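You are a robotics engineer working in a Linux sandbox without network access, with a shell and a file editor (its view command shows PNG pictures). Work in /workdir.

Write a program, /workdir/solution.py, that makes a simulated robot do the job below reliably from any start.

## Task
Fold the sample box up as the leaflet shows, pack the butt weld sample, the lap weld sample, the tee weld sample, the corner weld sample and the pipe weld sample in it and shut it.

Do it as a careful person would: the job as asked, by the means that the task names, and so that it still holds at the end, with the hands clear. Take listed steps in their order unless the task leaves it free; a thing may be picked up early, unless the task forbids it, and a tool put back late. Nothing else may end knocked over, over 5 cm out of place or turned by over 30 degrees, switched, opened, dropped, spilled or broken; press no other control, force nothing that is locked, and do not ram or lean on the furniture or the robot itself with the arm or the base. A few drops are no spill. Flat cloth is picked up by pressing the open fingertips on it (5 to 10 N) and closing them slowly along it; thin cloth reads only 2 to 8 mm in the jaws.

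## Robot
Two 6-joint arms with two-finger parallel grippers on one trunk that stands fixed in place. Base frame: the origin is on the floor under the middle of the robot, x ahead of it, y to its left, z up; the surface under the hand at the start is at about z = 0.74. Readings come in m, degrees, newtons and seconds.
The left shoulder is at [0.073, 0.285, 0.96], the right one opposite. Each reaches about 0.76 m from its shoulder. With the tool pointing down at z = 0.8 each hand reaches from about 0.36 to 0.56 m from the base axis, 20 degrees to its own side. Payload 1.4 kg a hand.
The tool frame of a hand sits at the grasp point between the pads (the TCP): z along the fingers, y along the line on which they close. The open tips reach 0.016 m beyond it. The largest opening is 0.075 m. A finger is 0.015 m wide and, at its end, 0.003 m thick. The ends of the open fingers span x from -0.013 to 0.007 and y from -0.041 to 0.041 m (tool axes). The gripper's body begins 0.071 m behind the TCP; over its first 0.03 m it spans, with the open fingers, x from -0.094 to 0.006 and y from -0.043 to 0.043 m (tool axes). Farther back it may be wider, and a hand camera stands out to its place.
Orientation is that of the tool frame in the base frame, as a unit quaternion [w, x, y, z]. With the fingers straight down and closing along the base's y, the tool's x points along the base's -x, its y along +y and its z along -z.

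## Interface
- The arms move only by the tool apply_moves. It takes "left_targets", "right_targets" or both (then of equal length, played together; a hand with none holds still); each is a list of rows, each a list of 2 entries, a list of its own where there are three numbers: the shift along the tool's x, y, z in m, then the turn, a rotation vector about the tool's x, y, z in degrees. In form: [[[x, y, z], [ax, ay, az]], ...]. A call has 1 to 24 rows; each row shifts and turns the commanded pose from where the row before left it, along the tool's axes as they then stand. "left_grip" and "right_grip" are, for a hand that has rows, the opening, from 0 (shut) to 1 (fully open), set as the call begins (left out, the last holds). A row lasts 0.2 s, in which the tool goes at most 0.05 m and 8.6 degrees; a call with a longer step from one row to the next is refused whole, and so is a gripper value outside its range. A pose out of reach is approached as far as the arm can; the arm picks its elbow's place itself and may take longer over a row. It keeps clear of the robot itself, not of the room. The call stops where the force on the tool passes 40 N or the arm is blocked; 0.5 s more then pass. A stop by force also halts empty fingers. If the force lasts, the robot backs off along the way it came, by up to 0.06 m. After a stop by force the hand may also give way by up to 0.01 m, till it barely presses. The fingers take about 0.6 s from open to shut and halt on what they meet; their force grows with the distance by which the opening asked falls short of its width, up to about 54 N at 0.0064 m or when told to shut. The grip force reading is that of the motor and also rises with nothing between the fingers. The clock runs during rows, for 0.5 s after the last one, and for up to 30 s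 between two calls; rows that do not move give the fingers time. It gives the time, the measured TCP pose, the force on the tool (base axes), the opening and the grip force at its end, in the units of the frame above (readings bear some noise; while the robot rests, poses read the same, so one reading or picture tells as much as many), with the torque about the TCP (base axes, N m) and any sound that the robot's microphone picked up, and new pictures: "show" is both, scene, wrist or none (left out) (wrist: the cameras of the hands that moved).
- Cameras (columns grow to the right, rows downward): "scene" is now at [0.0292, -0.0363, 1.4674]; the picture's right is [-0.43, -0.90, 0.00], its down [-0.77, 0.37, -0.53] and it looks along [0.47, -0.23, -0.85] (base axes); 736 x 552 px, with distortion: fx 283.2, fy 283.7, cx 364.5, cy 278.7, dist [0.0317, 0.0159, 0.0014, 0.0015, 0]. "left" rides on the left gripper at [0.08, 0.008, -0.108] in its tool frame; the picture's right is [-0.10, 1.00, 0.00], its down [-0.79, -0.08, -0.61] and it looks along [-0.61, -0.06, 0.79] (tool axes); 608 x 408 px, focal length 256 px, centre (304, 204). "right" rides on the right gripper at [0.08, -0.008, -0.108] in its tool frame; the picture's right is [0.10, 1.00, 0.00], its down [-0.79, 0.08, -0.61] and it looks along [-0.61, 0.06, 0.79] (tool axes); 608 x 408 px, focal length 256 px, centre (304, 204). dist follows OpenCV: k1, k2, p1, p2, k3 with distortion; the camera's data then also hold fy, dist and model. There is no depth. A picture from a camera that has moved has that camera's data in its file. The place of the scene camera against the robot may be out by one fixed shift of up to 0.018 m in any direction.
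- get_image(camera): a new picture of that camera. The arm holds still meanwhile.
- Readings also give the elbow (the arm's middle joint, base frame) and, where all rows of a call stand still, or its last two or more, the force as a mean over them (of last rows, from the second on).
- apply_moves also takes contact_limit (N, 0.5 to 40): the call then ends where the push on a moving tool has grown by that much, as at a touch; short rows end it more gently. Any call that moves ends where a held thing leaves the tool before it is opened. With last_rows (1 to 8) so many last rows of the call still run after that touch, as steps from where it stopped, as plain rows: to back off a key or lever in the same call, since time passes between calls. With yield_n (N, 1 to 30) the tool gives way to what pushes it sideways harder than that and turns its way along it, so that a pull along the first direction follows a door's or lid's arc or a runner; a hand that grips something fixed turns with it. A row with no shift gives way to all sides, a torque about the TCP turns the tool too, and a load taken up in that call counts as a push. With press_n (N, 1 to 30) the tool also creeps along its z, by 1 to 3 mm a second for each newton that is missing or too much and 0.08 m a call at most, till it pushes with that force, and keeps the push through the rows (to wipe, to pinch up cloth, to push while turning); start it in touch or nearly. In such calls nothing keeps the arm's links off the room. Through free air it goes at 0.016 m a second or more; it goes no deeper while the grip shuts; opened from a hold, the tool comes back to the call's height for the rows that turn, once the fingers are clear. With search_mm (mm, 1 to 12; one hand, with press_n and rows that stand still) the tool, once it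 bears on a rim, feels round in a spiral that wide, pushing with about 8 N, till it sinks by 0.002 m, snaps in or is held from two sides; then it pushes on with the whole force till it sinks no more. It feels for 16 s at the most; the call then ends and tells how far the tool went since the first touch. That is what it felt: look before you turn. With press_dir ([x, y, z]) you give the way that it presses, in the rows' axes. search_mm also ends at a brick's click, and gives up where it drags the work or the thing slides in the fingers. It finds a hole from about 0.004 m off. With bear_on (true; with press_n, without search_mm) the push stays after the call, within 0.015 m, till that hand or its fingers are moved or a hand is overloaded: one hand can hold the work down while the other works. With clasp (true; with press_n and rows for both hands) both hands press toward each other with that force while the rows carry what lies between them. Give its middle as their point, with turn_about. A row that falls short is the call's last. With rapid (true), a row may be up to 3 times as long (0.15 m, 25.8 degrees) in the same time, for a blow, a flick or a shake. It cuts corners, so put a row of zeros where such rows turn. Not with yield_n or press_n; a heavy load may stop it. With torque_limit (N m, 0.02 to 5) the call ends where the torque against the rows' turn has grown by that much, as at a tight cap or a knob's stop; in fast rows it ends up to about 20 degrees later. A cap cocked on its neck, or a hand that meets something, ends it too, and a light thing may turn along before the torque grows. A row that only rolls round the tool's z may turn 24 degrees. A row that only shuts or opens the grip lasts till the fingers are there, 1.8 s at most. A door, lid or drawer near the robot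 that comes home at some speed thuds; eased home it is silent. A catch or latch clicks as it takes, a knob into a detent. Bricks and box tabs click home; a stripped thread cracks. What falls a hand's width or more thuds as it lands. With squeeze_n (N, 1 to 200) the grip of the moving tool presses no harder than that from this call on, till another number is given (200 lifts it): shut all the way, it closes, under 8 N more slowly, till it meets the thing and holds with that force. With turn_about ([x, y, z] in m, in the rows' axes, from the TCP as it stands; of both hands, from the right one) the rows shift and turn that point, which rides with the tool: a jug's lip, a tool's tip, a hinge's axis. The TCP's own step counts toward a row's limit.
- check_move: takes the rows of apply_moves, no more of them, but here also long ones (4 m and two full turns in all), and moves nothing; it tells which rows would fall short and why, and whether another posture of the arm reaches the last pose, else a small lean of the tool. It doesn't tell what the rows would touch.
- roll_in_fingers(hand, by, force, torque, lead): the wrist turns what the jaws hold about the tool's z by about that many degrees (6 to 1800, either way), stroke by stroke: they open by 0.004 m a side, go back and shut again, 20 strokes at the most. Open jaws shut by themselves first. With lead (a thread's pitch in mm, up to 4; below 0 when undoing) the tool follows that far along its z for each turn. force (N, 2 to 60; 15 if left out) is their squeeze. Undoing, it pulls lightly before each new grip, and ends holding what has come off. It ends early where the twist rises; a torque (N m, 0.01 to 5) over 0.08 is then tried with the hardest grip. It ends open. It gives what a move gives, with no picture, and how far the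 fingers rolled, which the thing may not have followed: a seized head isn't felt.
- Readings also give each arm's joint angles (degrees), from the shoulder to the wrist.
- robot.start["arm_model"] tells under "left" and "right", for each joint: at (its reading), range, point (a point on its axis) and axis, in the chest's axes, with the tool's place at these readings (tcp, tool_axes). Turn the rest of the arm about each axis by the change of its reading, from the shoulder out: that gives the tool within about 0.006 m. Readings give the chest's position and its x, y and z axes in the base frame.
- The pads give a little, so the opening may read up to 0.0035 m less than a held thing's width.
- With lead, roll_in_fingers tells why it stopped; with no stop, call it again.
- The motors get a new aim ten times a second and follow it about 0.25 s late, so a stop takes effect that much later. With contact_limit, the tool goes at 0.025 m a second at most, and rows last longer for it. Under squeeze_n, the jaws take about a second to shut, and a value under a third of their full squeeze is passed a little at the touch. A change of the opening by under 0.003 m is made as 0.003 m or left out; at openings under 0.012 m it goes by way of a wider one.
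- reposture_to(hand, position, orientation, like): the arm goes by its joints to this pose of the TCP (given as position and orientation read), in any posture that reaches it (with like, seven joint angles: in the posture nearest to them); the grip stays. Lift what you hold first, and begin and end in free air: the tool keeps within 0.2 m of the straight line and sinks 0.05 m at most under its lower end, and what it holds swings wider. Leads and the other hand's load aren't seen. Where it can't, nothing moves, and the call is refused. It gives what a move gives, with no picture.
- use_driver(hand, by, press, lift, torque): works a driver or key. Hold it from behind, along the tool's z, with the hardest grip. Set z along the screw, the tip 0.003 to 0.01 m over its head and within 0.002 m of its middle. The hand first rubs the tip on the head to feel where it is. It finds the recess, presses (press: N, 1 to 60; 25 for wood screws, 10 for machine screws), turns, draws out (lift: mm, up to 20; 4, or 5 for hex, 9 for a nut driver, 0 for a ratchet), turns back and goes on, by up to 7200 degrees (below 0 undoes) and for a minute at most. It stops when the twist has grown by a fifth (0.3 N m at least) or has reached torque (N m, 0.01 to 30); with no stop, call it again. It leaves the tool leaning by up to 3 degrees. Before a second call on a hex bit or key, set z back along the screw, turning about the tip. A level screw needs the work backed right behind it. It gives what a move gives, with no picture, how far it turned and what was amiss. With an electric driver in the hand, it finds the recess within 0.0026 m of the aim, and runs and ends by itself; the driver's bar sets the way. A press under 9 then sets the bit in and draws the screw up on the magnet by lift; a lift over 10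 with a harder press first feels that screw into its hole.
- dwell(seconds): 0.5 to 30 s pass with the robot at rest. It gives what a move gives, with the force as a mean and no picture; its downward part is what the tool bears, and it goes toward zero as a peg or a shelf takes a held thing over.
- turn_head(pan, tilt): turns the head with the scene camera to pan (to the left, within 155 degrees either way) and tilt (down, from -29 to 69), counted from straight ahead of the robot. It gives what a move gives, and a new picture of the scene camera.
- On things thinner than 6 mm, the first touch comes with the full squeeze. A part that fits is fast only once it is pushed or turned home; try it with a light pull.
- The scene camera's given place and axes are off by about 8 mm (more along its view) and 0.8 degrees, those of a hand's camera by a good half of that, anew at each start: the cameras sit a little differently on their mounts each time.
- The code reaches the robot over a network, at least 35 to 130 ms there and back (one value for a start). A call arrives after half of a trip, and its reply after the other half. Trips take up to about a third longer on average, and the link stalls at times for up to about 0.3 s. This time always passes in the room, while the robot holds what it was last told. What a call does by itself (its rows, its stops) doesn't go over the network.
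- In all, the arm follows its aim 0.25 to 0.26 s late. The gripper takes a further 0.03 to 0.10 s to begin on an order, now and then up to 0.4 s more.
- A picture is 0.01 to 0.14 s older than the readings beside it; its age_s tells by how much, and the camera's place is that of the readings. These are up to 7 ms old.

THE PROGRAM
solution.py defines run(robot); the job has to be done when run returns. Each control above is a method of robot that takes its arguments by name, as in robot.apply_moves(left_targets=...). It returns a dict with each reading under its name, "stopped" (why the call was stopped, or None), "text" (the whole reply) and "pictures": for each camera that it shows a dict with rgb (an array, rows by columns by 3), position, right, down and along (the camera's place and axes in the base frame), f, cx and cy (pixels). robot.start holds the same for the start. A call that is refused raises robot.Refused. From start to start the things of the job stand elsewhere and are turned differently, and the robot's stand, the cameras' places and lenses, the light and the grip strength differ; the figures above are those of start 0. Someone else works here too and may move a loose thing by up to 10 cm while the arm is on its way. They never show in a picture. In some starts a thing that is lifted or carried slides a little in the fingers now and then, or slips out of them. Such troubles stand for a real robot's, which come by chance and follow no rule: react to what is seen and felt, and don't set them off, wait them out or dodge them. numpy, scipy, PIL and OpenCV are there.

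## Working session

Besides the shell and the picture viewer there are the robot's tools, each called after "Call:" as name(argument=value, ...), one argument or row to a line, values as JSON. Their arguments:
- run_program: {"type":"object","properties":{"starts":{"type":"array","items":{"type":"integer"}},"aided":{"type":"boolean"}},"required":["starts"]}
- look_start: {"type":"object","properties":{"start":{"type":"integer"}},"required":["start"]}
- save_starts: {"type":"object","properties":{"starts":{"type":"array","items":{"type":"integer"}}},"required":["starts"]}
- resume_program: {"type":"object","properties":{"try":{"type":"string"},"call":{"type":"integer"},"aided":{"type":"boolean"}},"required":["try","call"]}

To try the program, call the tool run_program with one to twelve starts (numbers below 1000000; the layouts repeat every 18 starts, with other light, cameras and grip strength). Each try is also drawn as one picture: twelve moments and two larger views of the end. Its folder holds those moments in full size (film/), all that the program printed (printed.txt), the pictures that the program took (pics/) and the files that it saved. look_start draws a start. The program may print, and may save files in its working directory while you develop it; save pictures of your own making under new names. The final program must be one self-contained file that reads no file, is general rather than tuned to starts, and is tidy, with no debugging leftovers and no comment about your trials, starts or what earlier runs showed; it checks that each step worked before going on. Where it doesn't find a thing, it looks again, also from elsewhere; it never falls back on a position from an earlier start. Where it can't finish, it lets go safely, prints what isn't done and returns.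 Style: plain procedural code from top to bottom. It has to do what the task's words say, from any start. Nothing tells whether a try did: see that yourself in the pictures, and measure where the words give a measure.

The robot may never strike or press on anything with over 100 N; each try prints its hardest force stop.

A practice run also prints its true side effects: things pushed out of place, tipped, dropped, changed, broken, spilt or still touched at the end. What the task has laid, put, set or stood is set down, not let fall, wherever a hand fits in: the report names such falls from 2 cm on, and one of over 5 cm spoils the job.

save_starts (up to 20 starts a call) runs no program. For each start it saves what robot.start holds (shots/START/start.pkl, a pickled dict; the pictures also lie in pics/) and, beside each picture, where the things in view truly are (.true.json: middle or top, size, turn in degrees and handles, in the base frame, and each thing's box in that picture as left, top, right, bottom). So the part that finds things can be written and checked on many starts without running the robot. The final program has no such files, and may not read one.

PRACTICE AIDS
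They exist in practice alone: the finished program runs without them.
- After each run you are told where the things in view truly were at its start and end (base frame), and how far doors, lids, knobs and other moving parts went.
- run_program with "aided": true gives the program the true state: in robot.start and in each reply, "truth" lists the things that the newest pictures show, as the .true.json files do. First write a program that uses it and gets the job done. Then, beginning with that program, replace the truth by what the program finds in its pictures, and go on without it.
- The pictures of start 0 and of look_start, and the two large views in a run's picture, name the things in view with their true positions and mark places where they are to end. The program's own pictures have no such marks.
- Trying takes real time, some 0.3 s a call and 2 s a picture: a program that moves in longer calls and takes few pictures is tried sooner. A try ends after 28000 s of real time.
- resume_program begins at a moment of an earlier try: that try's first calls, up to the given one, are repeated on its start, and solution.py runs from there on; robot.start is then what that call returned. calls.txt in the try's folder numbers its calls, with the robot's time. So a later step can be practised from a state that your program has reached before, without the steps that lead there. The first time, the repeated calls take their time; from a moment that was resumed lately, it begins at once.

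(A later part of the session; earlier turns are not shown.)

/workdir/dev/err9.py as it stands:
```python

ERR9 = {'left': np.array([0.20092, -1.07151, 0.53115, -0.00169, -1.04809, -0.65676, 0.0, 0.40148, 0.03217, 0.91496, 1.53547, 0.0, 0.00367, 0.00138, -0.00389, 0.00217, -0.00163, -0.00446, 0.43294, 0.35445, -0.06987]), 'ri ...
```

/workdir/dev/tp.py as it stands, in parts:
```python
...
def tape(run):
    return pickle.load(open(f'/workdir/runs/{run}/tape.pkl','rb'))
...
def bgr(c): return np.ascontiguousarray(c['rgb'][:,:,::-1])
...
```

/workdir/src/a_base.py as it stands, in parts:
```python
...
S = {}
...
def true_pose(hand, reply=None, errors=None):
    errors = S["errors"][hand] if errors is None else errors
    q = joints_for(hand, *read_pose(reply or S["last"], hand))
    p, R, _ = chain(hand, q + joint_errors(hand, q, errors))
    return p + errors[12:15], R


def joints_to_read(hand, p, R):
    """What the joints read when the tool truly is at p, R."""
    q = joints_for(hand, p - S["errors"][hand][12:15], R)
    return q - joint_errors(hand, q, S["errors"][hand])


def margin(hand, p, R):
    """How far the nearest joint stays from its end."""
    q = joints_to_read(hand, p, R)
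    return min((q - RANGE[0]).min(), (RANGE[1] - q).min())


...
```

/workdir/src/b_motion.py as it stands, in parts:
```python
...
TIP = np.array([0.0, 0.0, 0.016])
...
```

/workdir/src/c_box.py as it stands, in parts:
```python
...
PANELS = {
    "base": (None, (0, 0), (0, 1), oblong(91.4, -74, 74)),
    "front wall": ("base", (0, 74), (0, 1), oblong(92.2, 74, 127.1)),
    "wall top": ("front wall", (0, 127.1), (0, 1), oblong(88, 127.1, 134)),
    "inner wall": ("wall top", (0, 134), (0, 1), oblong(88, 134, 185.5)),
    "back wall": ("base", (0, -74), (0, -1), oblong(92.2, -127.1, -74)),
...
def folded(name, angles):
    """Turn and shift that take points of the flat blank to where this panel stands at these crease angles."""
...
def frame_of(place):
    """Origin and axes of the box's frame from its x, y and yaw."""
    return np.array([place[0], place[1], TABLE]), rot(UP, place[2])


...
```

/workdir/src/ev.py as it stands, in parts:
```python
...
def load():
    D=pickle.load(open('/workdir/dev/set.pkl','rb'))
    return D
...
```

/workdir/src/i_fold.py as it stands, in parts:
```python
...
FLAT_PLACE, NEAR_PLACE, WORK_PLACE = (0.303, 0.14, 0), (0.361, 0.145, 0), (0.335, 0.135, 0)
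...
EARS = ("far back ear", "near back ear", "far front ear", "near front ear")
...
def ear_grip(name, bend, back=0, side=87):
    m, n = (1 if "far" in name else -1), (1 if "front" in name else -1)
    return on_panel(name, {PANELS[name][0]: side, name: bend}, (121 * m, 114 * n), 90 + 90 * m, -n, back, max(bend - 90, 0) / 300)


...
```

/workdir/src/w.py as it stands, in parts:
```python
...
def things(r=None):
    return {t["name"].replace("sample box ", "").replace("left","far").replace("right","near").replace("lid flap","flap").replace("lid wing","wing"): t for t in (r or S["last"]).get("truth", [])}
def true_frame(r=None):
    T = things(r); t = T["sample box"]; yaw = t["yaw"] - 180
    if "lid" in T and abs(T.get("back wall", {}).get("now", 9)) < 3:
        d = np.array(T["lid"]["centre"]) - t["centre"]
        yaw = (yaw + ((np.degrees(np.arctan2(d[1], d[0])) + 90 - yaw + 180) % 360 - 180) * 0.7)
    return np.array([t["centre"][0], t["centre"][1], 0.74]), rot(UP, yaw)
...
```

View /workdir/v/a.png

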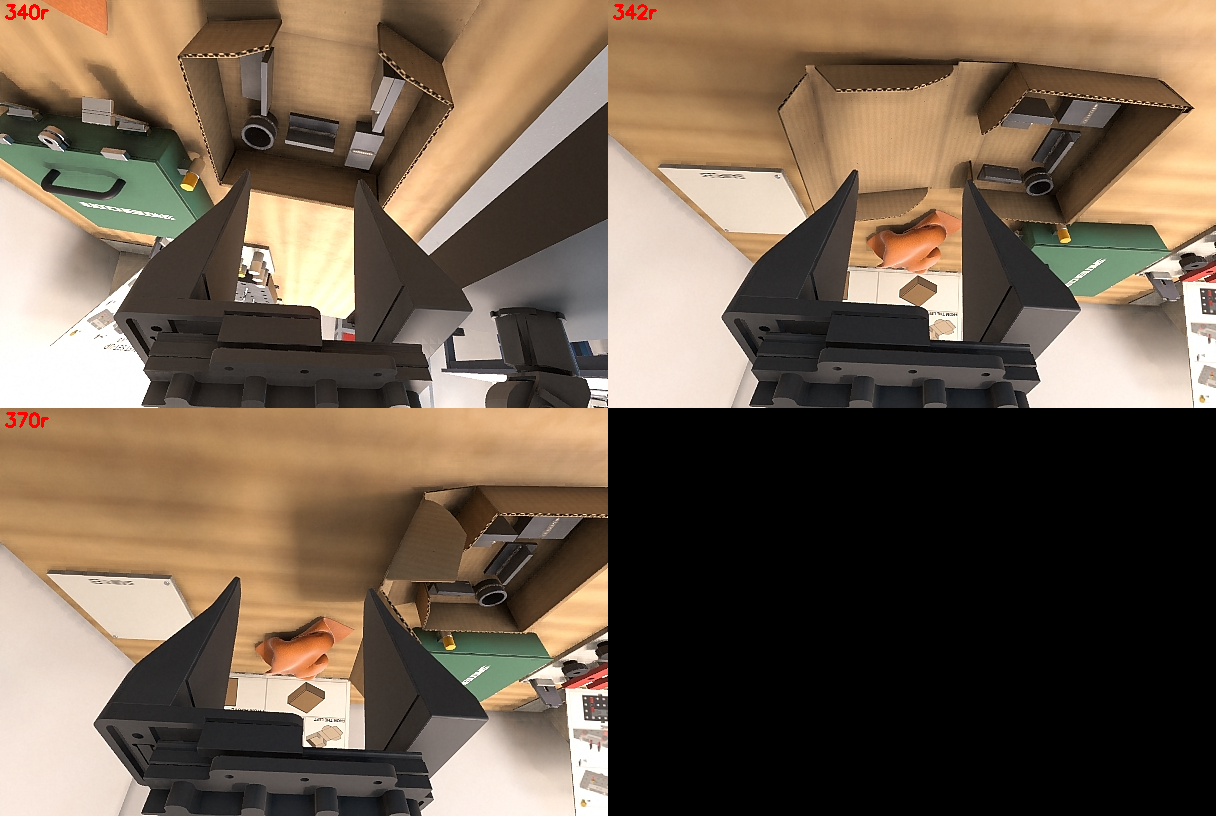

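```bash
cd /workdir/src; cat w.py; cat t26.py; cat > t31.py <<'EOF'
exec(open('/workdir/src/w.py').read())
import glob
for run in sorted(sum([glob.glob(f'/workdir/runs/{a}_start*') for a in sys.argv[1:]],[])):
    run=os.path.basename(run)
    try: st,calls=tape(run)
    except Exception as e: continue
    now={}; hist=[]
    for i,(n,r) in enumerate(calls,1):
        if isinstance(r,str): continue
        for k,t in things(r).items():
            if 'now' in t: now[k]=t['now']
        hist.append(dict(now))
    k=next((i for i,h in enumerate(hist) if h.get('flap',0)>45 and h.get('back wall',0)+h.get('lid',0)>60 and i>260 and h.get('far wing',0)>70 and 'right_width' in calls[i][1] and calls[i][1]['left_width']<0.002 and calls[i][1]['right_width']<0.002),None)
    j=next((i for i,h in enumerate(hist) if h.get('flap',0)>45),None)
    if k is None or j is None: print(run,'-'); continue
    f=lambda h:f"W{h['back wall']:.0f} L{h['lid']:.0f} F{h['far back ear']:.0f} N{h['near back ear']:.0f}"
    print(run,k+1,'after flap',f(hist[min(j+8,k-1)]),'| before',f(hist[k-1]),'| lift',f(hist[k]),'| swing',f(hist[k+1]),'|',f(hist[k+2]))
EOF
python3 t31.py 061 062 063
```

```text
import sys,glob,pickle,json,time,os
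sys.path.insert(0,'/workdir/dev')
from tp import tape,shots,sheet,bgr,label
for f in sorted(glob.glob('/workdir/src/[a-n]_*.py')): exec(compile(open(f).read(),f,'exec'))
exec(open('/workdir/dev/err9.py').read())
def things(r=None):
    return {t["name"].replace("sample box ", "").replace("left","far").replace("right","near").replace("lid flap","flap").replace("lid wing","wing"): t for t in (r or S["last"]).get("truth", [])}
def true_frame(r=None):
    T = things(r); t = T["sample box"]; yaw = t["yaw"] - 180
    if "lid" in T and abs(T.get("back wall", {}).get("now", 9)) < 3:
        d = np.array(T["lid"]["centre"]) - t["centre"]
        yaw = (yaw + ((np.degrees(np.arctan2(d[1], d[0])) + 90 - yaw + 180) % 360 - 180) * 0.7)
    return np.array([t["centre"][0], t["centre"][1], 0.74]), rot(UP, yaw)
def start(s):
    st=pickle.load(open(f'/workdir/shots/{s}/start.pkl','rb')); st['truth']=json.load(open(f'/workdir/shots/{s}/pics/000_scene.true.json'))['things']
    return st
def truth_states(run):
    st,calls=tape(run); ang={}; out={}; fr=None
    for i,(n,r) in enumerate(calls):
        if isinstance(r,dict) and r.get('pictures'):
            T=things(r); ang.update({n:t['now'] for n,t in T.items() if n in PANELS and 'now' in t})
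            if 'sample box' in T: fr=true_frame(r)
            out[i+1]=(r,fr,dict(ang))
    return out
COL={0:(0,0,255),1:(255,0,255),2:(255,0,0),3:(0,255,0),4:(255,255,0)}
def draw(cam,frame,angles,k=1.2,tag=''):
    im=cv2.resize(bgr(cam),None,fx=k,fy=k,interpolation=cv2.INTER_CUBIC)
    sc=scan_marks(cam,frame,angles,0.002)
    for p,l,c in zip(sc['pixels'],sc['look'],sc['clear']):
        if c: cv2.circle(im,tuple(np.int32(((p+0.5)*k-0.5)*16)),18,COL[l],-1,cv2.LINE_AA,4)
    return label(im,tag)
def camera(r,k):
    c=prepare(r['pictures'][k])
    return c if k=='scene' else hand_camera(k,r)
def diff(f,fr):
    d=1000*(f[0]-fr[0]); w=np.degrees(Rot.from_matrix(f[1]@fr[1].T).as_rotvec())
    return f"{d[0]:5.1f}{d[1]:6.1f}{d[2]:5.1f} y{w[2]:4.1f}"
exec(open('/workdir/src/w.py').read())
# tuck summary: from the call where lid first passes 50 with back wall 90
for run in sys.argv[1:]:
    S.update(pickle.load(open(f'/workdir/runs/{run}/cal.pkl','rb')))
    st,calls=tape(run); A={}; n=0; print('==',run)
    for i,(nm,r) in enumerate(calls):
        if not isinstance(r,dict): continue
        T=things(r)
        if 'sample box' in T: fr=true_frame(r)
        A.update({k:t['now'] for k,t in T.items() if 'now' in t})
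        if 'left_width' not in r: continue
        if n or (A.get('lid',0)>50 and A.get('back wall',0)>80):
            n+=1
            w,th,f=A['back wall'],A['back wall']+A['lid']-90,A['flap']
            C=np.array([-74+53*cd(90-90+w)*1,53*sd(w)+1.3]); C=np.array([-74-53*cd(w),53*sd(w)+1.3])+138*np.array([sd(th),cd(th)])
            d=np.array([sd(th+f),cd(th+f)]); E=C+44.2*d
            p,R=true_pose('left',r); tip=1000*fr[1].T@(p+R@TIP-fr[0]); rel=tip[1:]-C
            pr,Rr=true_pose('right',r); tr=1000*fr[1].T@(pr+Rr@TIP-fr[0])
            Fl=fr[1].T@r['left_wrist_force']; Fr=fr[1].T@r['right_wrist_force']
            print(f"{i+1} w{w:.0f} th{th:.0f} f{f:.0f} dir{th+f:.0f} end({E[0]:.0f},{E[1]:.0f}) tip({tip[1]:.0f},{tip[2]:.0f}) along{rel@d:.0f} off{rel@[-d[1],d[0]]:.0f} F({Fl[1]:.0f},{Fl[2]:.0f}) | rz{tr[2]:.0f} F({Fr[1]:.0f},{Fr[2]:.0f})")
            if n>=7: break
061_start0 -
061_start1 -
061_start11 368 after flap W16 L-1 F81 N84 | before W18 L-1 F81 N84 | lift W61 L7 F81 N84 | swing W90 L14 F90 N90 | W90 L35 F90 N90
061_start14 401 after flap W20 L-1 F82 N85 | before W22 L-1 F81 N85 | lift W60 L6 F81 N85 | swing W90 L10 F90 N90 | W90 L32 F90 N90
061_start15 -
061_start2 -
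061_start3 395 after flap W11 L-1 F80 N84 | before W13 L-1 F80 N84 | lift W54 L18 F80 N84 | swing W90 L19 F90 N90 | W90 L38 F90 N90
061_start4 636 after flap W19 L-1 F82 N84 | before W21 L-1 F82 N84 | lift W62 L6 F82 N84 | swing W90 L16 F90 N90 | W90 L38 F90 N90
061_start5 360 after flap W12 L-1 F79 N84 | before W14 L-1 F79 N84 | lift W14 L48 F79 N84 | swing W74 L46 F88 N88 | W88 L40 F90 N90
061_start6 -
061_start7 375 after flap W14 L-1 F80 N84 | before W15 L-1 F80 N84 | lift W54 L17 F80 N84 | swing W90 L18 F90 N90 | W90 L37 F90 N90
061_start8 -
062_start0 603 after flap W11 L-1 F80 N84 | before W13 L-1 F80 N84 | lift W60 L9 F80 N84 | swing W90 L18 F90 N90 | W90 L40 F90 N90
062_start1 -
062_start10 -
062_start13 378 after flap W16 L-1 F80 N84 | before W17 L-1 F80 N84 | lift W59 L12 F80 N84 | swing W90 L16 F90 N90 | W90 L38 F90 N90
062_start14 -
062_start15 -
062_start2 948 after flap W17 L-1 F81 N84 | before W19 L-1 F81 N84 | lift W62 L6 F81 N84 | swing W90 L18 F90 N90 | W90 L39 F90 N90
062_start27 349 after flap W20 L-1 F82 N84 | before W49 L41 F86 N86 | lift W49 L41 F86 N86 | swing W49 L41 F86 N86 | W49 L41 F86 N86
062_start35 594 after flap W19 L-1 F82 N85 | before W21 L-1 F81 N84 | lift W62 L6 F81 N84 | swing W90 L15 F90 N90 | W90 L36 F90 N90
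062_start4 -
062_start6 366 after flap W18 L-1 F82 N84 | before W19 L-1 F82 N84 | lift W63 L7 F82 N84 | swing W90 L16 F90 N90 | W90 L38 F90 N90
062_start8 404 after flap W5 L7 F76 N84 | before W6 L7 F76 N84 | lift W18 L70 F76 N84 | swing W21 L87 F79 N86 | W24 L85 F80 N90
063_start0 400 after flap W8 L0 F79 N84 | before W5 L2 F79 N84 | lift W27 L58 F79 N84 | swing W71 L50 F88 N88 | W90 L32 F90 N90
063_start10 -
063_start13 -
063_start15 -
063_start19 -
063_start2 360 after flap W17 L-1 F82 N84 | before W20 L-1 F82 N84 | lift W63 L6 F82 N84 | swing W90 L18 F90 N90 | W90 L40 F90 N90
063_start21 347 after flap W9 L4 F79 N84 | before W10 L4 F79 N70 | lift W10 L76 F79 N70 | swing W12 L91 F79 N70 | W12 L91 F79 N70
063_start23 -
063_start25 -
063_start29 386 after flap W18 L-1 F82 N84 | before W20 L-1 F82 N84 | lift W62 L6 F82 N84 | swing W90 L15 F90 N90 | W90 L38 F90 N90
063_start35 378 after flap W20 L-1 F82 N85 | before W21 L-1 F81 N85 | lift W62 L6 F81 N85 | swing W90 L15 F90 N90 | W90 L37 F90 N90
063_start8 -
```

```bash
cd /workdir/src; python3 t24.py 063_start21 307 324 lap; cat t24.py; cd ../dev; python3 - <<'EOF'
from tp import tape,bgr
import cv2
st,calls=tape('063_start21')
ims=[bgr(calls[i-1][1]['pictures']['right']) for i in (318,324)]
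import numpy as np
cv2.imwrite('/workdir/v/a.png',np.hstack([cv2.resize(im[0:300,130:480],None,fx=2,fy=2,interpolation=cv2.INTER_CUBIC) for im in ims]))
EOF
```

```text
307 [] [ 347. -355.  807.] head -41 tilt 44 w74.9 F [-0.  1.  1.] [(array([ 397., -377.,  756.]), 16), (array([ 323., -125.,  806.]), None)]
308 ['right'] [ 351. -355.  808.] head -41 tilt 44 w74.9 F [0. 1. 0.] [(array([ 397., -377.,  756.]), 16), (array([ 323., -125.,  806.]), None)]
309 ['right'] [ 355. -372.  826.] head 14 tilt 20 w74.9 F [-1.  1. -0.] [(array([ 397., -377.,  756.]), 16), (array([ 323., -125.,  806.]), None)]
310 ['right'] [ 357. -352.  813.] head -41 tilt 40 w74.9 F [-0. -1.  0.] [(array([ 397., -377.,  756.]), 16), (array([ 323., -125.,  806.]), None)]
311 ['right'] [ 363. -374.  828.] head 18 tilt 12 w74.9 F [-1.  1. -0.] [(array([ 397., -377.,  756.]), 16), (array([ 323., -125.,  806.]), None)]
312 ['right'] [ 356. -353.  816.] head -42 tilt 41 w74.9 F [ 1.  0. -0.] [(array([ 397., -377.,  756.]), 16), (array([ 323., -125.,  806.]), None)]
313 [] [ 380. -381.  782.] head 17 tilt 4 w57.7 F [-1. -0.  1.] [(array([ 397., -377.,  756.]), 16), (array([ 323., -125.,  806.]), None)]
314 [] [ 372. -384.  743.] head 18 tilt 2 w57.7 F [-1. -1.  4.] [(array([ 386., -388.,  760.]), 62), (array([ 323., -125.,  806.]), None)]
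315 [] [ 378. -385.  744.] head 18 tilt 3 w15.6 F [ 0. -1.  2.] [(array([ 377., -384.,  758.]), 89), (array([ 323., -125.,  806.]), None)]
316 [] [ 378. -385.  744.] head 18 tilt 3 w15.6 F [ 1. -1.  1.] [(array([ 377., -384.,  758.]), 89), (array([ 323., -125.,  806.]), None)]
317 [] [ 380. -379.  765.] head 18 tilt 4 w15.6 F [-0. -0. -3.] [(array([ 380., -378.,  778.]), 91), (array([ 323., -125.,  806.]), None)]
318 ['right'] [330.  77. 866.] head 88 tilt 21 w15.6 F [-0. -2. -2.] [(array([330.,  72., 876.]), 83)]
319 [] [285.  96. 811.] head 86 tilt 17 w15.6 F [-1. -3. -1.] [(array([287.,  91., 821.]), 90)]
320 [] [284.  97. 756.] head 86 tilt 17 w15.6 F [ 0. -1.  4.] [(array([287.,  92., 766.]), 90)]
321 [] [285.  98. 754.] head 85 tilt 17 w15.6 F [-0. -2.  7.] [(array([287.,  93., 765.]), 90)]
322 [] [287. 100. 748.] head 86 tilt 18 w26.5 F [-1. -1.  2.] [(array([287.,  95., 761.]), 90)]
323 [] [288. 103. 825.] head 86 tilt 19 w26.5 F [ 0.  1. -1.] [(array([287.,  95., 761.]), 90)]
324 ['right'] [336.  82. 873.] head 88 tilt 22 w26.5 F [1. 1. 1.] [(array([287.,  95., 761.]), 90)]
exec(open('/workdir/src/w.py').read())
run=sys.argv[1]; S.update(pickle.load(open(f'/workdir/runs/{run}/cal.pkl','rb')))
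st,calls=tape(run)
for i in range(int(sys.argv[2]),int(sys.argv[3])+1):
    r=calls[i-1][1]
    if not isinstance(r,dict) or 'right_width' not in r: continue
    p,R=true_pose('right',r); T=[t for t in r.get('truth',[]) if sys.argv[4] in t['name']]
    print(i,list(r.get('pictures') or ''),np.round(1000*(p+R@TIP)),'head %.0f tilt %.0f'%(np.degrees(np.arctan2(-R[1,0],-R[0,0])),np.degrees(np.arccos(-R[2,2]))),'w%.1f'%(1000*r['right_width']),'F',np.round(r['right_wrist_force']),[(np.round(1000*np.array(t['centre'])),t.get('tilt')) for t in T])
```

View /workdir/v/a.png

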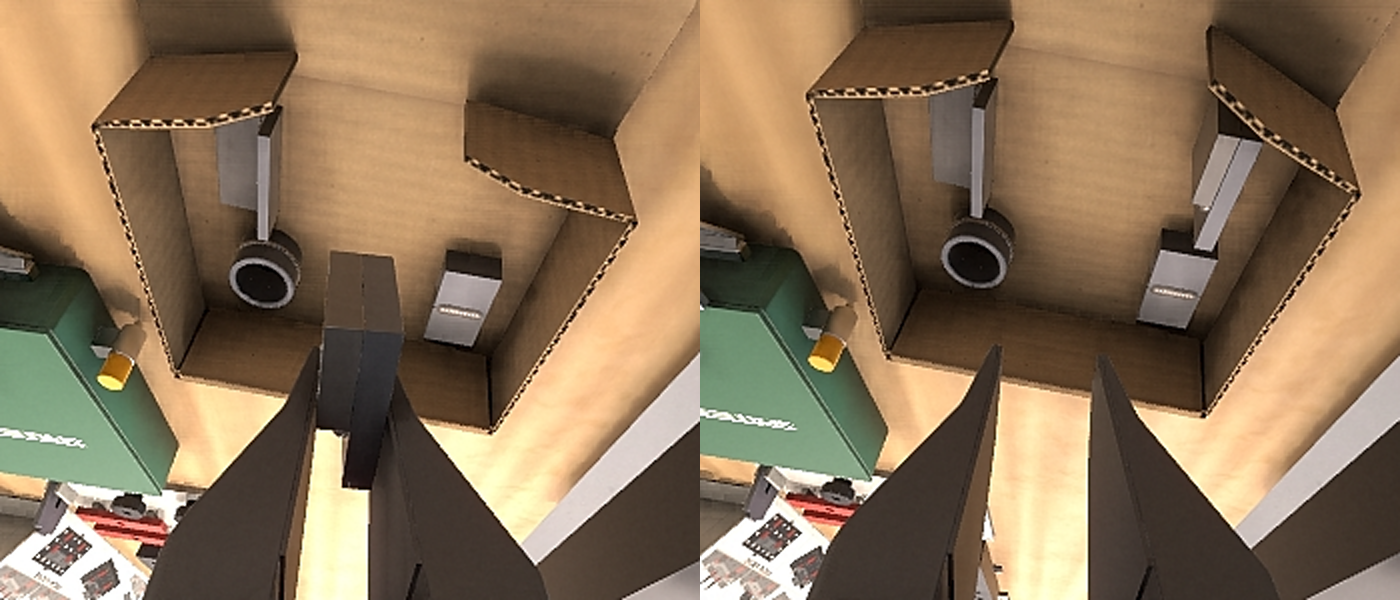

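```bash
cd /workdir/src; cat > t32.py <<'EOF'
exec(open('/workdir/src/w.py').read())
import glob
for run in sorted(sum([glob.glob(f'/workdir/runs/{a}_start*') for a in sys.argv[1:]],[])):
    run=os.path.basename(run)
    try: st,calls=tape(run)
    except Exception as e: continue
    now={}; hist=[]
    for i,(n,r) in enumerate(calls,1):
        if not isinstance(r,str):
            for k,t in things(r).items():
                if 'now' in t: now[k]=t['now']
        hist.append(dict(now))
    o=run
    e=next((i for i,h in enumerate(hist) if h.get('back wall',0)>25),len(hist))-3
    for n in EARS:
        a=np.array([h.get(n,0) for h in hist[:e]]); k=a.argmax()
        o+=f" | {n[0]}{n.split()[1][0]} max{a[k]:.0f} side{hist[k][PANELS[n][0]]:.0f} then {a[min(k+6,e-1)]:.0f} end {a[-1]:.0f}"
    w=np.array([h.get('back wall',0) for h in hist]); k=w[e:e+12].argmax()+e if e+12<len(hist) else e
    print(o, f"| wall max {w[k]:.0f} ->",np.round(w[k+4:k+50:5]).astype(int))
EOF
python3 t32.py 063
```

```text
063_start0 | fb max137 side85 then 80 end 79 | nb max146 side86 then 84 end 84 | ff max143 side86 then 83 end 90 | nf max145 side86 then 84 end 90 | wall max 56 -> [20 20 21 21 21 21 21 21 20 18]
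063_start10 | fb max142 side87 then 82 end 82 | nb max146 side87 then 84 end 83 | ff max146 side86 then 84 end 81 | nf max145 side86 then 84 end 84 | wall max 0 -> []
063_start13 | fb max138 side85 then 80 end 79 | nb max146 side86 then 84 end 84 | ff max146 side87 then 84 end 90 | nf max145 side86 then 84 end 90 | wall max 48 -> [17 17 25 25 25 26 25 24 24 24]
063_start15 | fb max140 side86 then 81 end 80 | nb max145 side87 then 84 end 83 | ff max145 side87 then 84 end 90 | nf max145 side87 then 84 end 90 | wall max 63 -> [25 25 25 25 25 25 24 24 24 18]
063_start19 | fb max141 side86 then 82 end 81 | nb max145 side86 then 84 end 83 | ff max145 side87 then 84 end 90 | nf max145 side86 then 84 end 90 | wall max 65 -> [26 26 26 26 26 26 26 26 20 22]
063_start2 | fb max141 side86 then 82 end 82 | nb max146 side87 then 84 end 84 | ff max144 side86 then 84 end 90 | nf max145 side86 then 84 end 90 | wall max 66 -> [26 25 25 26 26 24 24 17 17 19]
063_start21 | fb max136 side84 then 79 end 78 | nb max146 side87 then 85 end 84 | ff max143 side86 then 83 end 90 | nf max145 side87 then 84 end 90 | wall max 48 -> [17 17 17 18 18 18 16 16  9 10]
063_start23 | fb max139 side85 then 80 end 80 | nb max146 side87 then 85 end 84 | ff max145 side86 then 84 end 90 | nf max145 side87 then 84 end 90 | wall max 66 -> [24 24 24 24 24 24 24 24 17 19]
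063_start25 | fb max139 side85 then 80 end 80 | nb max146 side86 then 84 end 84 | ff max143 side87 then 83 end 90 | nf max145 side87 then 84 end 90 | wall max 65 -> [24 24 24 24 24 24 24 24 17 19]
063_start29 | fb max141 side86 then 82 end 81 | nb max145 side87 then 84 end 84 | ff max145 side87 then 84 end 90 | nf max145 side86 then 84 end 90 | wall max 66 -> [26 26 26 26 26 25 25 25 18 20]
063_start35 | fb max140 side86 then 81 end 80 | nb max146 side88 then 85 end 84 | ff max146 side86 then 84 end 90 | nf max145 side86 then 84 end 90 | wall max 64 -> [26 26 26 25 25 26 26 26 20 21]
063_start8 | fb max137 side85 then 80 end 79 | nb max145 side86 then 84 end 83 | ff max145 side87 then 84 end 90 | nf max146 side88 then 84 end 90 | wall max 59 -> [21 21 21 22 21 21 21 21 13 14]
```

```bash
cd /workdir/src; cat > t33.py <<'EOF'
exec(open('/workdir/src/w.py').read())
for run in ('063_start21','063_start2','063_start0'):
    S.update(pickle.load(open(f'/workdir/runs/{run}/cal.pkl','rb')))
    print(run,np.round(S['errors']['left'][:6],1))
    S['frame']=frame_of(WORK_PLACE); S['angles']={}
    for n in EARS:
        print('  ',n,[ (a,round(margin('left',*ear_grip(n,a)[:2]))) for a in (15,90,145,155)], np.round(joints_to_read('left',*ear_grip(n,145)[:2])))
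    st,calls=tape(run); now={}
    for i,(nm,r) in enumerate(calls,1):
        if isinstance(r,str): continue
        T=things(r)
        if 'sample box' in T: fr=true_frame(r)
        if nm=='dwell' and 80<i<160:
            n=max([e for e in EARS if e in T],key=lambda e:T[e]['now'],default=None)
            if n and T[n]['now']>120:
                p,R=true_pose('left',r); X=fr[1].T@R
                print('    ',i,n,T[n]['now'],'tip',np.round(1000*fr[1].T@(p+R@TIP-fr[0])),'xaxis',np.round(np.degrees(np.arctan2(X[1,0],X[0,0]))),'z',np.round(X[:,2],2),'w',r['left_width'],np.round(r['left_joint angles']), 'want', np.round(1000*(folded(n,{PANELS[n][0]:87,n:145})[0]@[0.121*(1 if 'far' in n else -1),0.114*(1 if 'front' in n else -1),0.0013]+folded(n,{PANELS[n][0]:87,n:145})[1])))
EOF
python3 t33.py
```

```text
063_start21 [-0.  -1.4  1.5  0.2 -1.4 -6.3]
   far back ear [(15, 17), (90, 34), (145, 34), (155, 34)] [-32.  49.  80.  53.  -0.  29.]
   near back ear [(15, 49), (90, 52), (145, 32), (155, 22)] [-37.  18. 132.  27.   3. -86.]
   far front ear [(15, 43), (90, 43), (145, 43), (155, 43)] [-14.  38. 100.  45.   1. -63.]
   near front ear [(15, 23), (90, 42), (145, 43), (155, 41)] [-37.  18. 132.  28.   3.  24.]
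     141 far back ear 136.1 tip [ 61. -49.  26.] xaxis 129.0 z [-0.05 -0.01 -1.  ] w 0.0034 [ 33.  50.   0.  79.  53.  89. -24.] want [ 68. -35.  32.]
     150 near back ear 146.0 tip [-70. -40.  29.] xaxis -124.0 z [ 0.05  0.01 -1.  ] w 0.0023 [ 36.  19.   0. 132.  27.  93.  86.] want [-68. -35.  32.]
     159 far front ear 142.8 tip [63. 28. 28.] xaxis -126.0 z [-0.06 -0.   -1.  ] w 0.0023 [14. 39.  0. 99. 45. 90. 62.] want [68. 35. 32.]
063_start2 [-0.1 -1.3  1.3 -1.9  0.7  0.9]
   far back ear [(15, 10), (90, 31), (145, 31), (155, 31)] [-31.  51.  76.  57.  -2.  23.]
   near back ear [(15, 47), (90, 50), (145, 26), (155, 16)] [-35.  19. 130.  30.   1. -91.]
   far front ear [(15, 39), (90, 39), (145, 39), (155, 38)] [-13.  40.  96.  48.  -2. -69.]
   near front ear [(15, 25), (90, 44), (145, 44), (155, 43)] [-35.  20. 130.  30.   1.  19.]
     140 far back ear 141.3 tip [ 63. -36.  28.] xaxis 126.0 z [-0.05  0.   -1.  ] w 0.0027 [ 32.  50.   0.  78.  56.  88. -20.] want [ 68. -35.  32.]
     149 near back ear 145.6 tip [-69. -32.  30.] xaxis -124.0 z [ 0.05 -0.   -1.  ] w 0.0024 [ 35.  19.   0. 132.  29.  91.  93.] want [-68. -35.  32.]
     158 far front ear 144.4 tip [64. 35. 28.] xaxis -125.0 z [-0.06 -0.02 -1.  ] w 0.0024 [13. 40.  0. 99. 47. 88. 70.] want [68. 35. 32.]
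063_start0 [-0.6 -1.3  1.1 -1.1  2.1 -0.6]
   far back ear [(15, 12), (90, 32), (145, 32), (155, 32)] [-31.  51.  77.  56.  -4.  24.]
   near back ear [(15, 48), (90, 51), (145, 28), (155, 17)] [-35.  19. 131.  29.  -0. -90.]
   far front ear [(15, 40), (90, 40), (145, 40), (155, 40)] [-13.  40.  97.  47.  -3. -68.]
   near front ear [(15, 25), (90, 44), (145, 44), (155, 42)] [-35.  19. 131.  29.  -0.  20.]
     134 far back ear 137.4 tip [ 60. -39.  27.] xaxis 129.0 z [-0.05 -0.01 -1.  ] w 0.0031 [ 31.  49.   0.  82.  53.  86. -19.] want [ 68. -35.  32.]
     143 near back ear 145.7 tip [-71. -35.  28.] xaxis -124.0 z [ 0.05 -0.01 -1.  ] w 0.0022 [ 35.  18.   0. 134.  27.  89.  92.] want [-68. -35.  32.]
     152 far front ear 142.7 tip [63. 36. 28.] xaxis -126.0 z [-0.06 -0.   -1.  ] w 0.0025 [ 12.  39.   0. 100.  45.  87.  67.] want [68. 35. 32.]
```

```bash
cd /workdir/src; python3 t13.py 063_start10 192 209 lr "front wall" "wall top" "inner wall" "far front ear" "near front ear" "near side" "far side"; cat > t34.py <<'EOF'
exec(open('/workdir/src/w.py').read())
import glob
for run in sorted(sum([glob.glob(f'/workdir/runs/{a}_start*') for a in sys.argv[1:]],[])):
    run=os.path.basename(run)
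    try: st,calls=tape(run); S.update(pickle.load(open(f'/workdir/runs/{run}/cal.pkl','rb')))
    except Exception as e: continue
    now={}; o=run; on=0; cl=0
    for i,(n,r) in enumerate(calls,1):
        if isinstance(r,str): continue
        T=things(r)
        if 'sample box' in T: fr=true_frame(r)
        now.update({k:t['now'] for k,t in T.items() if 'now' in t})
        if 'left_width' not in r: continue
        if not on and now.get('inner wall',0)>100 and r['left_width']<0.02: on=1
        if on:
            p,R=true_pose('left',r); tip=1000*fr[1].T@(p+R@TIP-fr[0])
            if on in (1,3) or r['left_wrist_force'][2]>12 or r.get('heard'):
                o+=f" |{i} {now['front wall']:.0f}/{now['wall top']:.0f}/{now['inner wall']:.0f} w{1000*r['left_width']:.1f} z{tip[2]:.0f} F{r['left_wrist_force'][2]:.0f}{'*'*r.get('heard','').count('click')}"
            on+=1; cl+=r.get('heard','').count('click')
            if cl>=2 or on>26: break
    print(o)
EOF
python3 t34.py 061 062 063
```

```text
192 t500.4 box 354,140,-0.2 front =90 wall t=58 inner =121 far fr=90 near f=90 near s=92 far si=88 | l inbox [-7. 70. 22.] F[-1. -0.  0.] w8 | r inbox [-93. -10.  20.] F[-0. -0.  2.] w2
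193 t502.8 box 350,139,0.2 front =90 wall t=59 inner =120 far fr=90 near f=90 near s=92 far si=88 | l inbox [-6. 72. 15.] F[ 1. -1. 19.] w8 | r inbox [-92.  -9.  20.] F[ 0.  2. -2.] w2
194 t504.6 box 350,139,0.2 front =90 wall t=60 inner =120 far fr=90 near f=90 near s=92 far si=88 | l inbox [-6. 72. 14.] F[ 0. -0. 26.] w8 | r inbox [-92.  -9.  20.] F[ 1.  2. -1.] w2
195 t507.0 box 350,140,0.2 front =90 wall t=60 inner =120 far fr=90 near f=90 near s=91 far si=88 | l inbox [-5. 71. 17.] F[-1. -1.  1.] w8 | r inbox [-92. -10.  20.] F[0. 0. 0.] w2
196 t508.4 box 350,139,0.2 front =90 wall t=57 inner =120 far fr=90 near f=90 near s=91 far si=88 | l inbox [-5. 71. 17.] F[-1. -0. -0.] w10 | r inbox [-92.  -9.  20.] F[ 1.  1. -1.] w2
197 t509.8 box 353,140,-0.7 front =90 wall t=57 inner =120 far fr=90 near f=90 near s=91 far si=88 | l inbox [-7. 69. 22.] F[ 0.  0. -4.] w10 | r inbox [-92. -10.  20.] F[-1. -1.  2.] w2
198 t512.1 box 354,140,-0.4 front =90 wall t=58 inner =121 far fr=90 near f=90 near s=92 far si=88 | l inbox [-7. 70. 22.] F[0. 0. 0.] w9 | r inbox [-93. -10.  21.] F[ 0. -0.  2.] w2
199 t514.5 box 351,139,0.0 front =90 wall t=60 inner =120 far fr=90 near f=90 near s=92 far si=88 | l inbox [-6. 71. 15.] F[ 2. -2. 20.] w9 | r inbox [-92. -10.  20.] F[ 1.  2. -1.] w2
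200 t516.3 box 351,139,0.0 front =90 wall t=60 inner =120 far fr=90 near f=90 near s=91 far si=88 | l inbox [-6. 72. 14.] F[ 0.  0. 25.] w9 | r inbox [-92. -10.  20.] F[ 0.  2. -0.] w2
201 t518.7 box 351,139,0.0 front =90 wall t=60 inner =119 far fr=90 near f=90 near s=91 far si=88 | l inbox [-5. 71. 17.] F[-0. -1.  0.] w9 | r inbox [-92. -10.  20.] F[-0.  2.  0.] w2
202 t520.1 box 351,139,0.0 front =90 wall t=57 inner =118 far fr=90 near f=90 near s=91 far si=88 | l inbox [-5. 70. 17.] F[-0. -1. -1.] w12 | r inbox [-92. -10.  20.] F[-0.  0. -0.] w2
203 t521.5 box 351,139,0.0 front =89 wall t=51 inner =109 far fr=90 near f=90 near s=91 far si=88 | l inbox [-5. 68. 17.] F[ 0. -1.  1.] w30 | r inbox [-92. -10.  20.] F[ 0.  1. -1.] w2
204 t523.1 box 355,141,-0.5 front =52 wall t=34 inner =71 far fr=84 near f=87 near s=90 far si=81 | l inbox [-5. 65. 99.] F[-0.  0. -1.] w30 | r inbox [-92. -10.  21.] F[ 0. -0. -0.] w2
205 t524.2 box 363,159,-0.2 front =52 wall t=34 inner =71 far fr=84 near f=84 near s=84 far si=81 | l inbox [-18.  49. 100.] F[-1.  1. -1.] w30 | r inbox [-93. -11.  49.] F[ 0. -0. -1.] w2
206 t525.4 box 364,160,-0.4 front =51 wall t=34 inner =70 far fr=84 near f=84 near s=83 far si=80 | l inbox [-19.  48. 100.] F[-1.  0. -2.] w30 | r inbox [-94.  -7.  53.] F[ 2.  2. -0.] w30
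207 t526.7 box 364,160,-0.4 front =51 wall t=34 inner =70 far fr=84 near f=84 near s=83 far si=80 | l inbox [-19.  47. 100.] F[ 1. -0. -1.] w30 | r inbox [-91. -45. 125.] F[ 0.  1. -0.] w30
208 t530.7 box 364,160,-0.4 front =51 wall t=34 inner =70 far fr=84 near f=84 near s=83 far si=80 | l inbox [-18.  47. 101.] F[-0. -1. -2.] w30 | r inbox [ -83. -479.  173.] F[-0.  0. -1.] w30
209 t531.9 box 364,160,-0.4 front =51 wall t=34 inner =70 far fr=84 near f=84 near s=83 far si=80 | l inbox [-20.  48. 103.] F[ 1.  1. -0.] w38 | r inbox [ -87. -480.  173.] F[-2.  1. -1.] w30
061_start0 |189 90/67/113 w9.5 z17 F5 |191 90/70/108 w10.1 z15 F3 |203 90/72/108 w8.7 z23 F26 |204 90/80/100 w9.0 z19 F32**
061_start1 |197 90/67/113 w9.5 z17 F6 |199 90/70/109 w10.0 z16 F3 |211 90/71/110 w8.9 z20 F24 |212 90/80/100 w8.9 z18 F29**
061_start11 |219 90/69/111 w10.1 z14 F7 |221 90/70/108 w10.4 z12 F-0 |233 90/74/106 w8.9 z21 F25 |234 90/80/100 w8.9 z18 F30**
061_start14 |236 90/68/112 w9.6 z18 F6 |238 90/70/109 w10.0 z16 F2 |250 90/74/107 w8.8 z22 F22 |251 90/80/100 w9.2 z19 F30**
061_start15 |198 90/67/113 w10.0 z19 F6 |200 90/70/108 w10.4 z18 F2
061_start2 |190 90/68/112 w9.9 z20 F5 |192 90/69/110 w9.6 z20 F-0
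061_start3 |199 90/66/114 w9.6 z17 F5 |201 90/71/109 w9.3 z14 F0 |213 90/79/102 w8.8 z23 F26 |214 90/80/100 w8.8 z20 F30 |215 90/80/100 w8.8 z25 F0**
061_start4 |218 90/68/112 w9.6 z17 F7 |220 90/70/108 w10.3 z17 F0 |232 90/72/108 w8.8 z23 F26 |233 90/80/100 w8.8 z19 F31**
061_start5 |189 90/67/113 w9.5 z15 F6 |191 90/69/109 w10.2 z13 F0 |203 90/71/109 w8.8 z21 F27 |204 90/73/108 w8.8 z17 F31 |211 90/80/100 w9.2 z20 F24**
061_start6 |245 90/68/112 w9.7 z13 F6 |247 90/70/108 w10.5 z13 F2 |259 90/78/102 w9.0 z21 F26 |260 90/81/100 w9.0 z17 F31**
061_start7 |220 90/68/112 w9.5 z15 F6 |222 90/69/109 w9.9 z14 F3 |234 90/72/109 w8.7 z20 F24 |235 90/80/100 w8.8 z16 F31**
061_start8 |197 90/67/113 w9.7 z13 F6 |199 90/70/109 w10.4 z12 F1 |211 90/80/100 w9.0 z17 F24 |212 90/80/100 w9.0 z14 F30**
062_start0 |192 90/71/109 w9.5 z17 F4 |194 90/71/108 w10.1 z14 F2 |197 90/80/100 w9.2 z20 F23**
062_start1 |209 90/68/112 w9.7 z16 F5 |211 90/70/106 w11.8 z15 F2 |214 90/70/110 w8.5 z13 F18 |215 90/70/110 w8.5 z12 F25 |220 90/71/109 w8.7 z20 F23 |221 90/72/108 w8.7 z18 F29 |226 90/83/98 w9.5 z9 F14**
062_start10 |181 90/66/114 w9.7 z17 F6 |183 90/70/106 w13.0 z14 F-1 |186 90/70/110 w8.6 z12 F17 |187 90/70/110 w8.6 z11 F24 |192 90/70/110 w8.7 z22 F26 |193 90/72/109 w8.7 z19 F30 |198 90/83/97 w9.3 z10 F16**
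062_start13 |219 90/67/113 w9.7 z16 F6 |221 90/70/108 w10.6 z14 F2 |224 90/78/102 w8.9 z15 F20 |225 90/80/100 w9.3 z11 F24**
062_start14 |270 90/76/104 w10.0 z17 F7 |272 90/76/104 w10.4 z18 F-1 |275 90/80/100 w8.8 z24 F26**
062_start15 |200 90/69/111 w10.7 z15 F6 |202 90/70/108 w10.7 z14 F0 |205 90/80/100 w8.9 z22 F25**
062_start2 |189 90/68/112 w9.9 z14 F6 |191 90/70/108 w10.5 z13 F1 |194 90/76/104 w9.0 z13 F19 |195 90/80/100 w9.3 z9 F24**
062_start27 |190 90/68/112 w10.0 z16 F5 |192 90/70/105 w12.3 z17 F-0 |195 90/80/100 w9.2 z13 F18**
062_start35 |218 90/67/113 w9.6 z18 F6 |220 90/70/108 w10.4 z16 F1 |223 90/74/106 w8.9 z17 F21 |224 90/80/100 w9.2 z14 F27**
062_start4 |201 90/67/113 w9.4 z16 F4 |203 90/70/106 w11.6 z14 F1 |206 90/79/101 w9.1 z11 F17 |207 90/80/100 w9.4 z4 F19**
062_start6 |197 90/69/111 w10.5 z16 F6 |199 90/70/106 w11.7 z14 F-0 |202 90/70/110 w8.6 z13 F18 |203 90/72/108 w8.6 z13 F25 |208 90/76/104 w9.0 z26 F27 |209 90/80/100 w9.0 z22 F32**
062_start8 |234 90/68/112 w9.9 z18 F5 |236 90/72/107 w13.1 z16 F0 |239 90/80/100 w9.2 z18 F22**
063_start0 |192 90/68/112 w9.5 z16 F4 |194 90/70/108 w10.6 z14 F-0 |197 90/77/104 w9.0 z13 F21 |198 90/80/100 w9.0 z12 F27**
063_start10 |181 91/56/123 w9.7 z19 F6 |183 90/54/122 w10.7 z17 F-0 |187 90/60/120 w8.6 z15 F18 |188 90/60/119 w8.6 z14 F26 |193 90/59/120 w8.5 z15 F19 |194 90/60/120 w8.5 z14 F26 |199 90/60/120 w8.6 z15 F20 |200 90/60/120 w8.6 z14 F25
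063_start13 |221 90/66/114 w9.7 z17 F5 |223 90/70/109 w10.4 z15 F-0 |226 90/75/105 w8.9 z16 F21 |227 90/80/100 w9.3 z12 F25**
063_start15 |201 90/68/112 w10.4 z16 F6 |203 90/70/109 w10.4 z15 F-0 |206 90/81/100 w8.9 z19 F21**
063_start19 |214 90/67/113 w9.7 z19 F6 |216 90/70/108 w10.6 z18 F2 |219 90/72/108 w8.9 z16 F19 |220 90/81/100 w9.2 z14 F25**
063_start2 |198 90/67/113 w9.6 z16 F5 |200 90/70/108 w10.8 z14 F1 |203 90/80/100 w9.0 z15 F21**
063_start21 |198 90/67/113 w9.6 z18 F7 |200 90/69/109 w9.9 z15 F3 |203 90/80/100 w9.1 z20 F23**
063_start23 |209 90/66/114 w9.7 z17 F6 |211 90/70/107 w11.6 z15 F3 |214 90/70/110 w8.5 z13 F18 |215 90/70/110 w8.5 z12 F24 |220 90/70/110 w8.6 z22 F24 |221 90/70/110 w8.6 z20 F29 |226 90/81/99 w9.5 z17 F21**
063_start25 |199 90/66/114 w9.5 z13 F7 |201 90/70/107 w11.2 z13 F-1 |204 90/73/107 w9.0 z11 F18 |205 90/80/100 w9.0 z9 F24**
063_start29 |209 90/68/112 w9.6 z19 F6 |211 90/70/106 w11.8 z18 F3 |214 90/70/110 w8.5 z16 F20 |215 90/70/110 w8.5 z15 F25 |220 90/71/109 w8.9 z25 F24 |221 90/77/104 w8.9 z22 F30 |226 90/84/97 w9.2 z7 F12**
063_start35 |216 90/67/113 w9.5 z18 F6 |218 90/70/108 w10.3 z16 F2 |221 90/77/103 w9.0 z16 F21 |222 90/80/100 w9.3 z13 F26**
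063_start8 |211 90/68/112 w10.0 z19 F6 |213 90/70/105 w12.2 z18 F3 |216 90/72/108 w8.8 z15 F19 |217 90/75/106 w8.8 z14 F24 |222 90/76/104 w8.8 z22 F24 |223 90/77/104 w8.8 z19 F30 |228 90/77/103 w8.8 z23 F23 |229 90/78/102 w8.8 z20 F28
```

```bash
cd /workdir/src; cat > t35.py <<'EOF'
exec(open('/workdir/src/w.py').read())
import glob
for run in sorted(sum([glob.glob(f'/workdir/runs/{a}_start*') for a in sys.argv[1:]],[])):
    run=os.path.basename(run)
    try: st,calls=tape(run); S.update(pickle.load(open(f'/workdir/runs/{run}/cal.pkl','rb')))
    except Exception as e: continue
    now={}; rows=[]
    for i,(n,r) in enumerate(calls,1):
        if isinstance(r,str): continue
        T=things(r)
        if 'sample box' in T: fr=true_frame(r)
        now.update({k:t['now'] for k,t in T.items() if 'now' in t})
        if 'left_width' not in r: continue
        p,R=true_pose('left',r); tip=1000*fr[1].T@(p+R@TIP-fr[0])
        rows.append((now.get('wall top',0),now.get('inner wall',0),tip[1],tip[2],r['left_wrist_force'][2]))
        if now.get('inner wall',0)>100 and r['left_width']<0.02: break
    dv=rows[-1][2]-70
    print(run[1:3]+run[9:].rjust(3),f"dv{dv:3.0f}",'|'.join(f"{a:3.0f}/{b:3.0f} {v-dv:2.0f},{z:2.0f}" for a,b,v,z,F in rows[-8:-1]),f"|{rows[-1][0]:.0f}")
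EOF
python3 t35.py 062 063
```

```text
62  0 dv  0  28/ 13 73,76| 59/ 13 64,66| 82/ 12 62,54| 97/ 16 66,43| 98/ 37 72,33| 97/ 59 81,24| 97/ 62 76,17 |71
62  1 dv  0  28/ 13 73,76| 56/ 13 65,67| 81/ 12 62,53| 98/ 13 66,43| 98/ 34 72,34| 98/ 56 80,25| 98/ 60 76,17 |68
62 10 dv  0  32/ 13 70,75| 59/ 13 62,66| 82/ 12 60,53| 98/ 13 63,42| 98/ 32 69,33| 98/ 54 78,24| 98/ 58 74,17 |66
62 13 dv  1  33/ 13 70,74| 57/ 13 63,67| 82/ 12 60,54| 96/ 14 64,44| 97/ 35 70,33| 97/ 57 78,23| 97/ 60 74,16 |67
62 14 dv  0  29/ 13 70,78| 55/ 13 61,69| 77/ 13 58,56| 96/ 13 62,44| 97/ 30 67,34| 97/ 52 76,25| 97/ 57 72,19 |76
62 15 dv -4  32/ 13 70,75| 59/ 13 61,67| 80/ 13 59,55| 98/ 13 62,43| 98/ 32 67,33| 98/ 55 76,23| 98/ 57 73,17 |69
62  2 dv  2  30/ 13 73,75| 59/ 13 65,66| 82/ 12 63,54| 98/ 14 67,44| 98/ 37 72,34| 98/ 59 80,23| 98/ 60 75,16 |68
62 27 dv  0  29/ 13 72,77| 57/ 13 63,68| 80/ 12 60,55| 97/ 13 65,44| 98/ 33 70,34| 98/ 56 79,25| 97/ 60 76,18 |68
62 35 dv  1  31/ 13 70,76| 58/ 13 62,67| 81/ 12 60,54| 98/ 14 64,42| 98/ 32 69,33| 98/ 53 77,25| 98/ 57 74,18 |67
62  4 dv -2  32/ 13 74,73| 58/ 13 67,66| 82/ 12 64,53| 98/ 14 68,42| 98/ 38 75,32| 98/ 59 82,23| 98/ 60 75,15 |67
62  6 dv  4  30/ 13 72,77| 58/ 13 63,68| 81/ 12 61,55| 98/ 13 65,44| 98/ 33 70,34| 98/ 56 79,25| 98/ 60 75,17 |69
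62  8 dv -1  31/ 13 71,75| 55/ 13 65,68| 78/ 13 62,55| 98/ 12 66,42| 98/ 30 70,34| 98/ 50 77,26| 98/ 57 74,18 |68
63  0 dv  1  33/ 13 70,74| 61/ 13 63,65| 84/ 12 61,53| 96/ 17 66,43| 97/ 41 72,30| 97/ 58 79,22| 97/ 61 74,15 |68
63 10 dv  1  27/ 13 72,77| 45/ 20 64,70| 42/ 51 61,57| 37/ 78 66,46| 36/ 92 70,39| 39/101 76,34| 42/110 72,21 |56
63 13 dv  0  30/ 13 73,74| 57/ 13 66,67| 82/ 12 63,53| 98/ 14 67,44| 98/ 37 73,33| 98/ 59 81,23| 98/ 60 76,16 |66
63 15 dv -5  29/ 13 72,77| 56/ 13 63,69| 79/ 13 59,55| 97/ 13 64,44| 98/ 32 68,34| 98/ 55 78,25| 97/ 59 75,19 |68
63 19 dv  1  29/ 13 72,78| 55/ 13 64,69| 77/ 13 60,56| 97/ 13 66,44| 98/ 30 70,35| 98/ 52 79,26| 97/ 58 76,19 |67
63  2 dv  2  32/ 13 71,74| 60/ 13 63,66| 83/ 12 61,53| 98/ 15 65,43| 98/ 38 72,33| 98/ 58 79,23| 98/ 60 74,15 |67
63 21 dv -7  32/ 13 71,75| 59/ 13 63,66| 82/ 12 61,53| 98/ 14 65,43| 98/ 33 70,34| 98/ 56 78,23| 98/ 59 74,17 |67
63 23 dv -3  33/ 13 69,75| 59/ 13 62,67| 82/ 12 60,54| 98/ 14 64,42| 98/ 32 69,33| 98/ 54 78,25| 98/ 58 74,17 |66
63 25 dv  4  28/ 13 74,76| 56/ 13 66,67| 82/ 12 63,54| 98/ 14 68,44| 98/ 36 74,34| 98/ 60 82,25| 98/ 61 77,18 |66
63 29 dv  6  28/ 13 72,78| 53/ 13 64,70| 76/ 13 60,57| 97/ 13 65,45| 98/ 32 70,35| 98/ 53 79,27| 97/ 58 75,20 |68
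63 35 dv  1  28/ 13 74,76| 55/ 13 66,68| 79/ 12 62,55| 98/ 14 67,43| 98/ 34 72,34| 98/ 57 80,24| 98/ 60 76,18 |67
63  8 dv -0  30/ 13 71,78| 54/ 13 63,69| 76/ 13 60,56| 96/ 13 65,44| 98/ 30 69,34| 97/ 50 77,26| 97/ 57 75,20 |68
```

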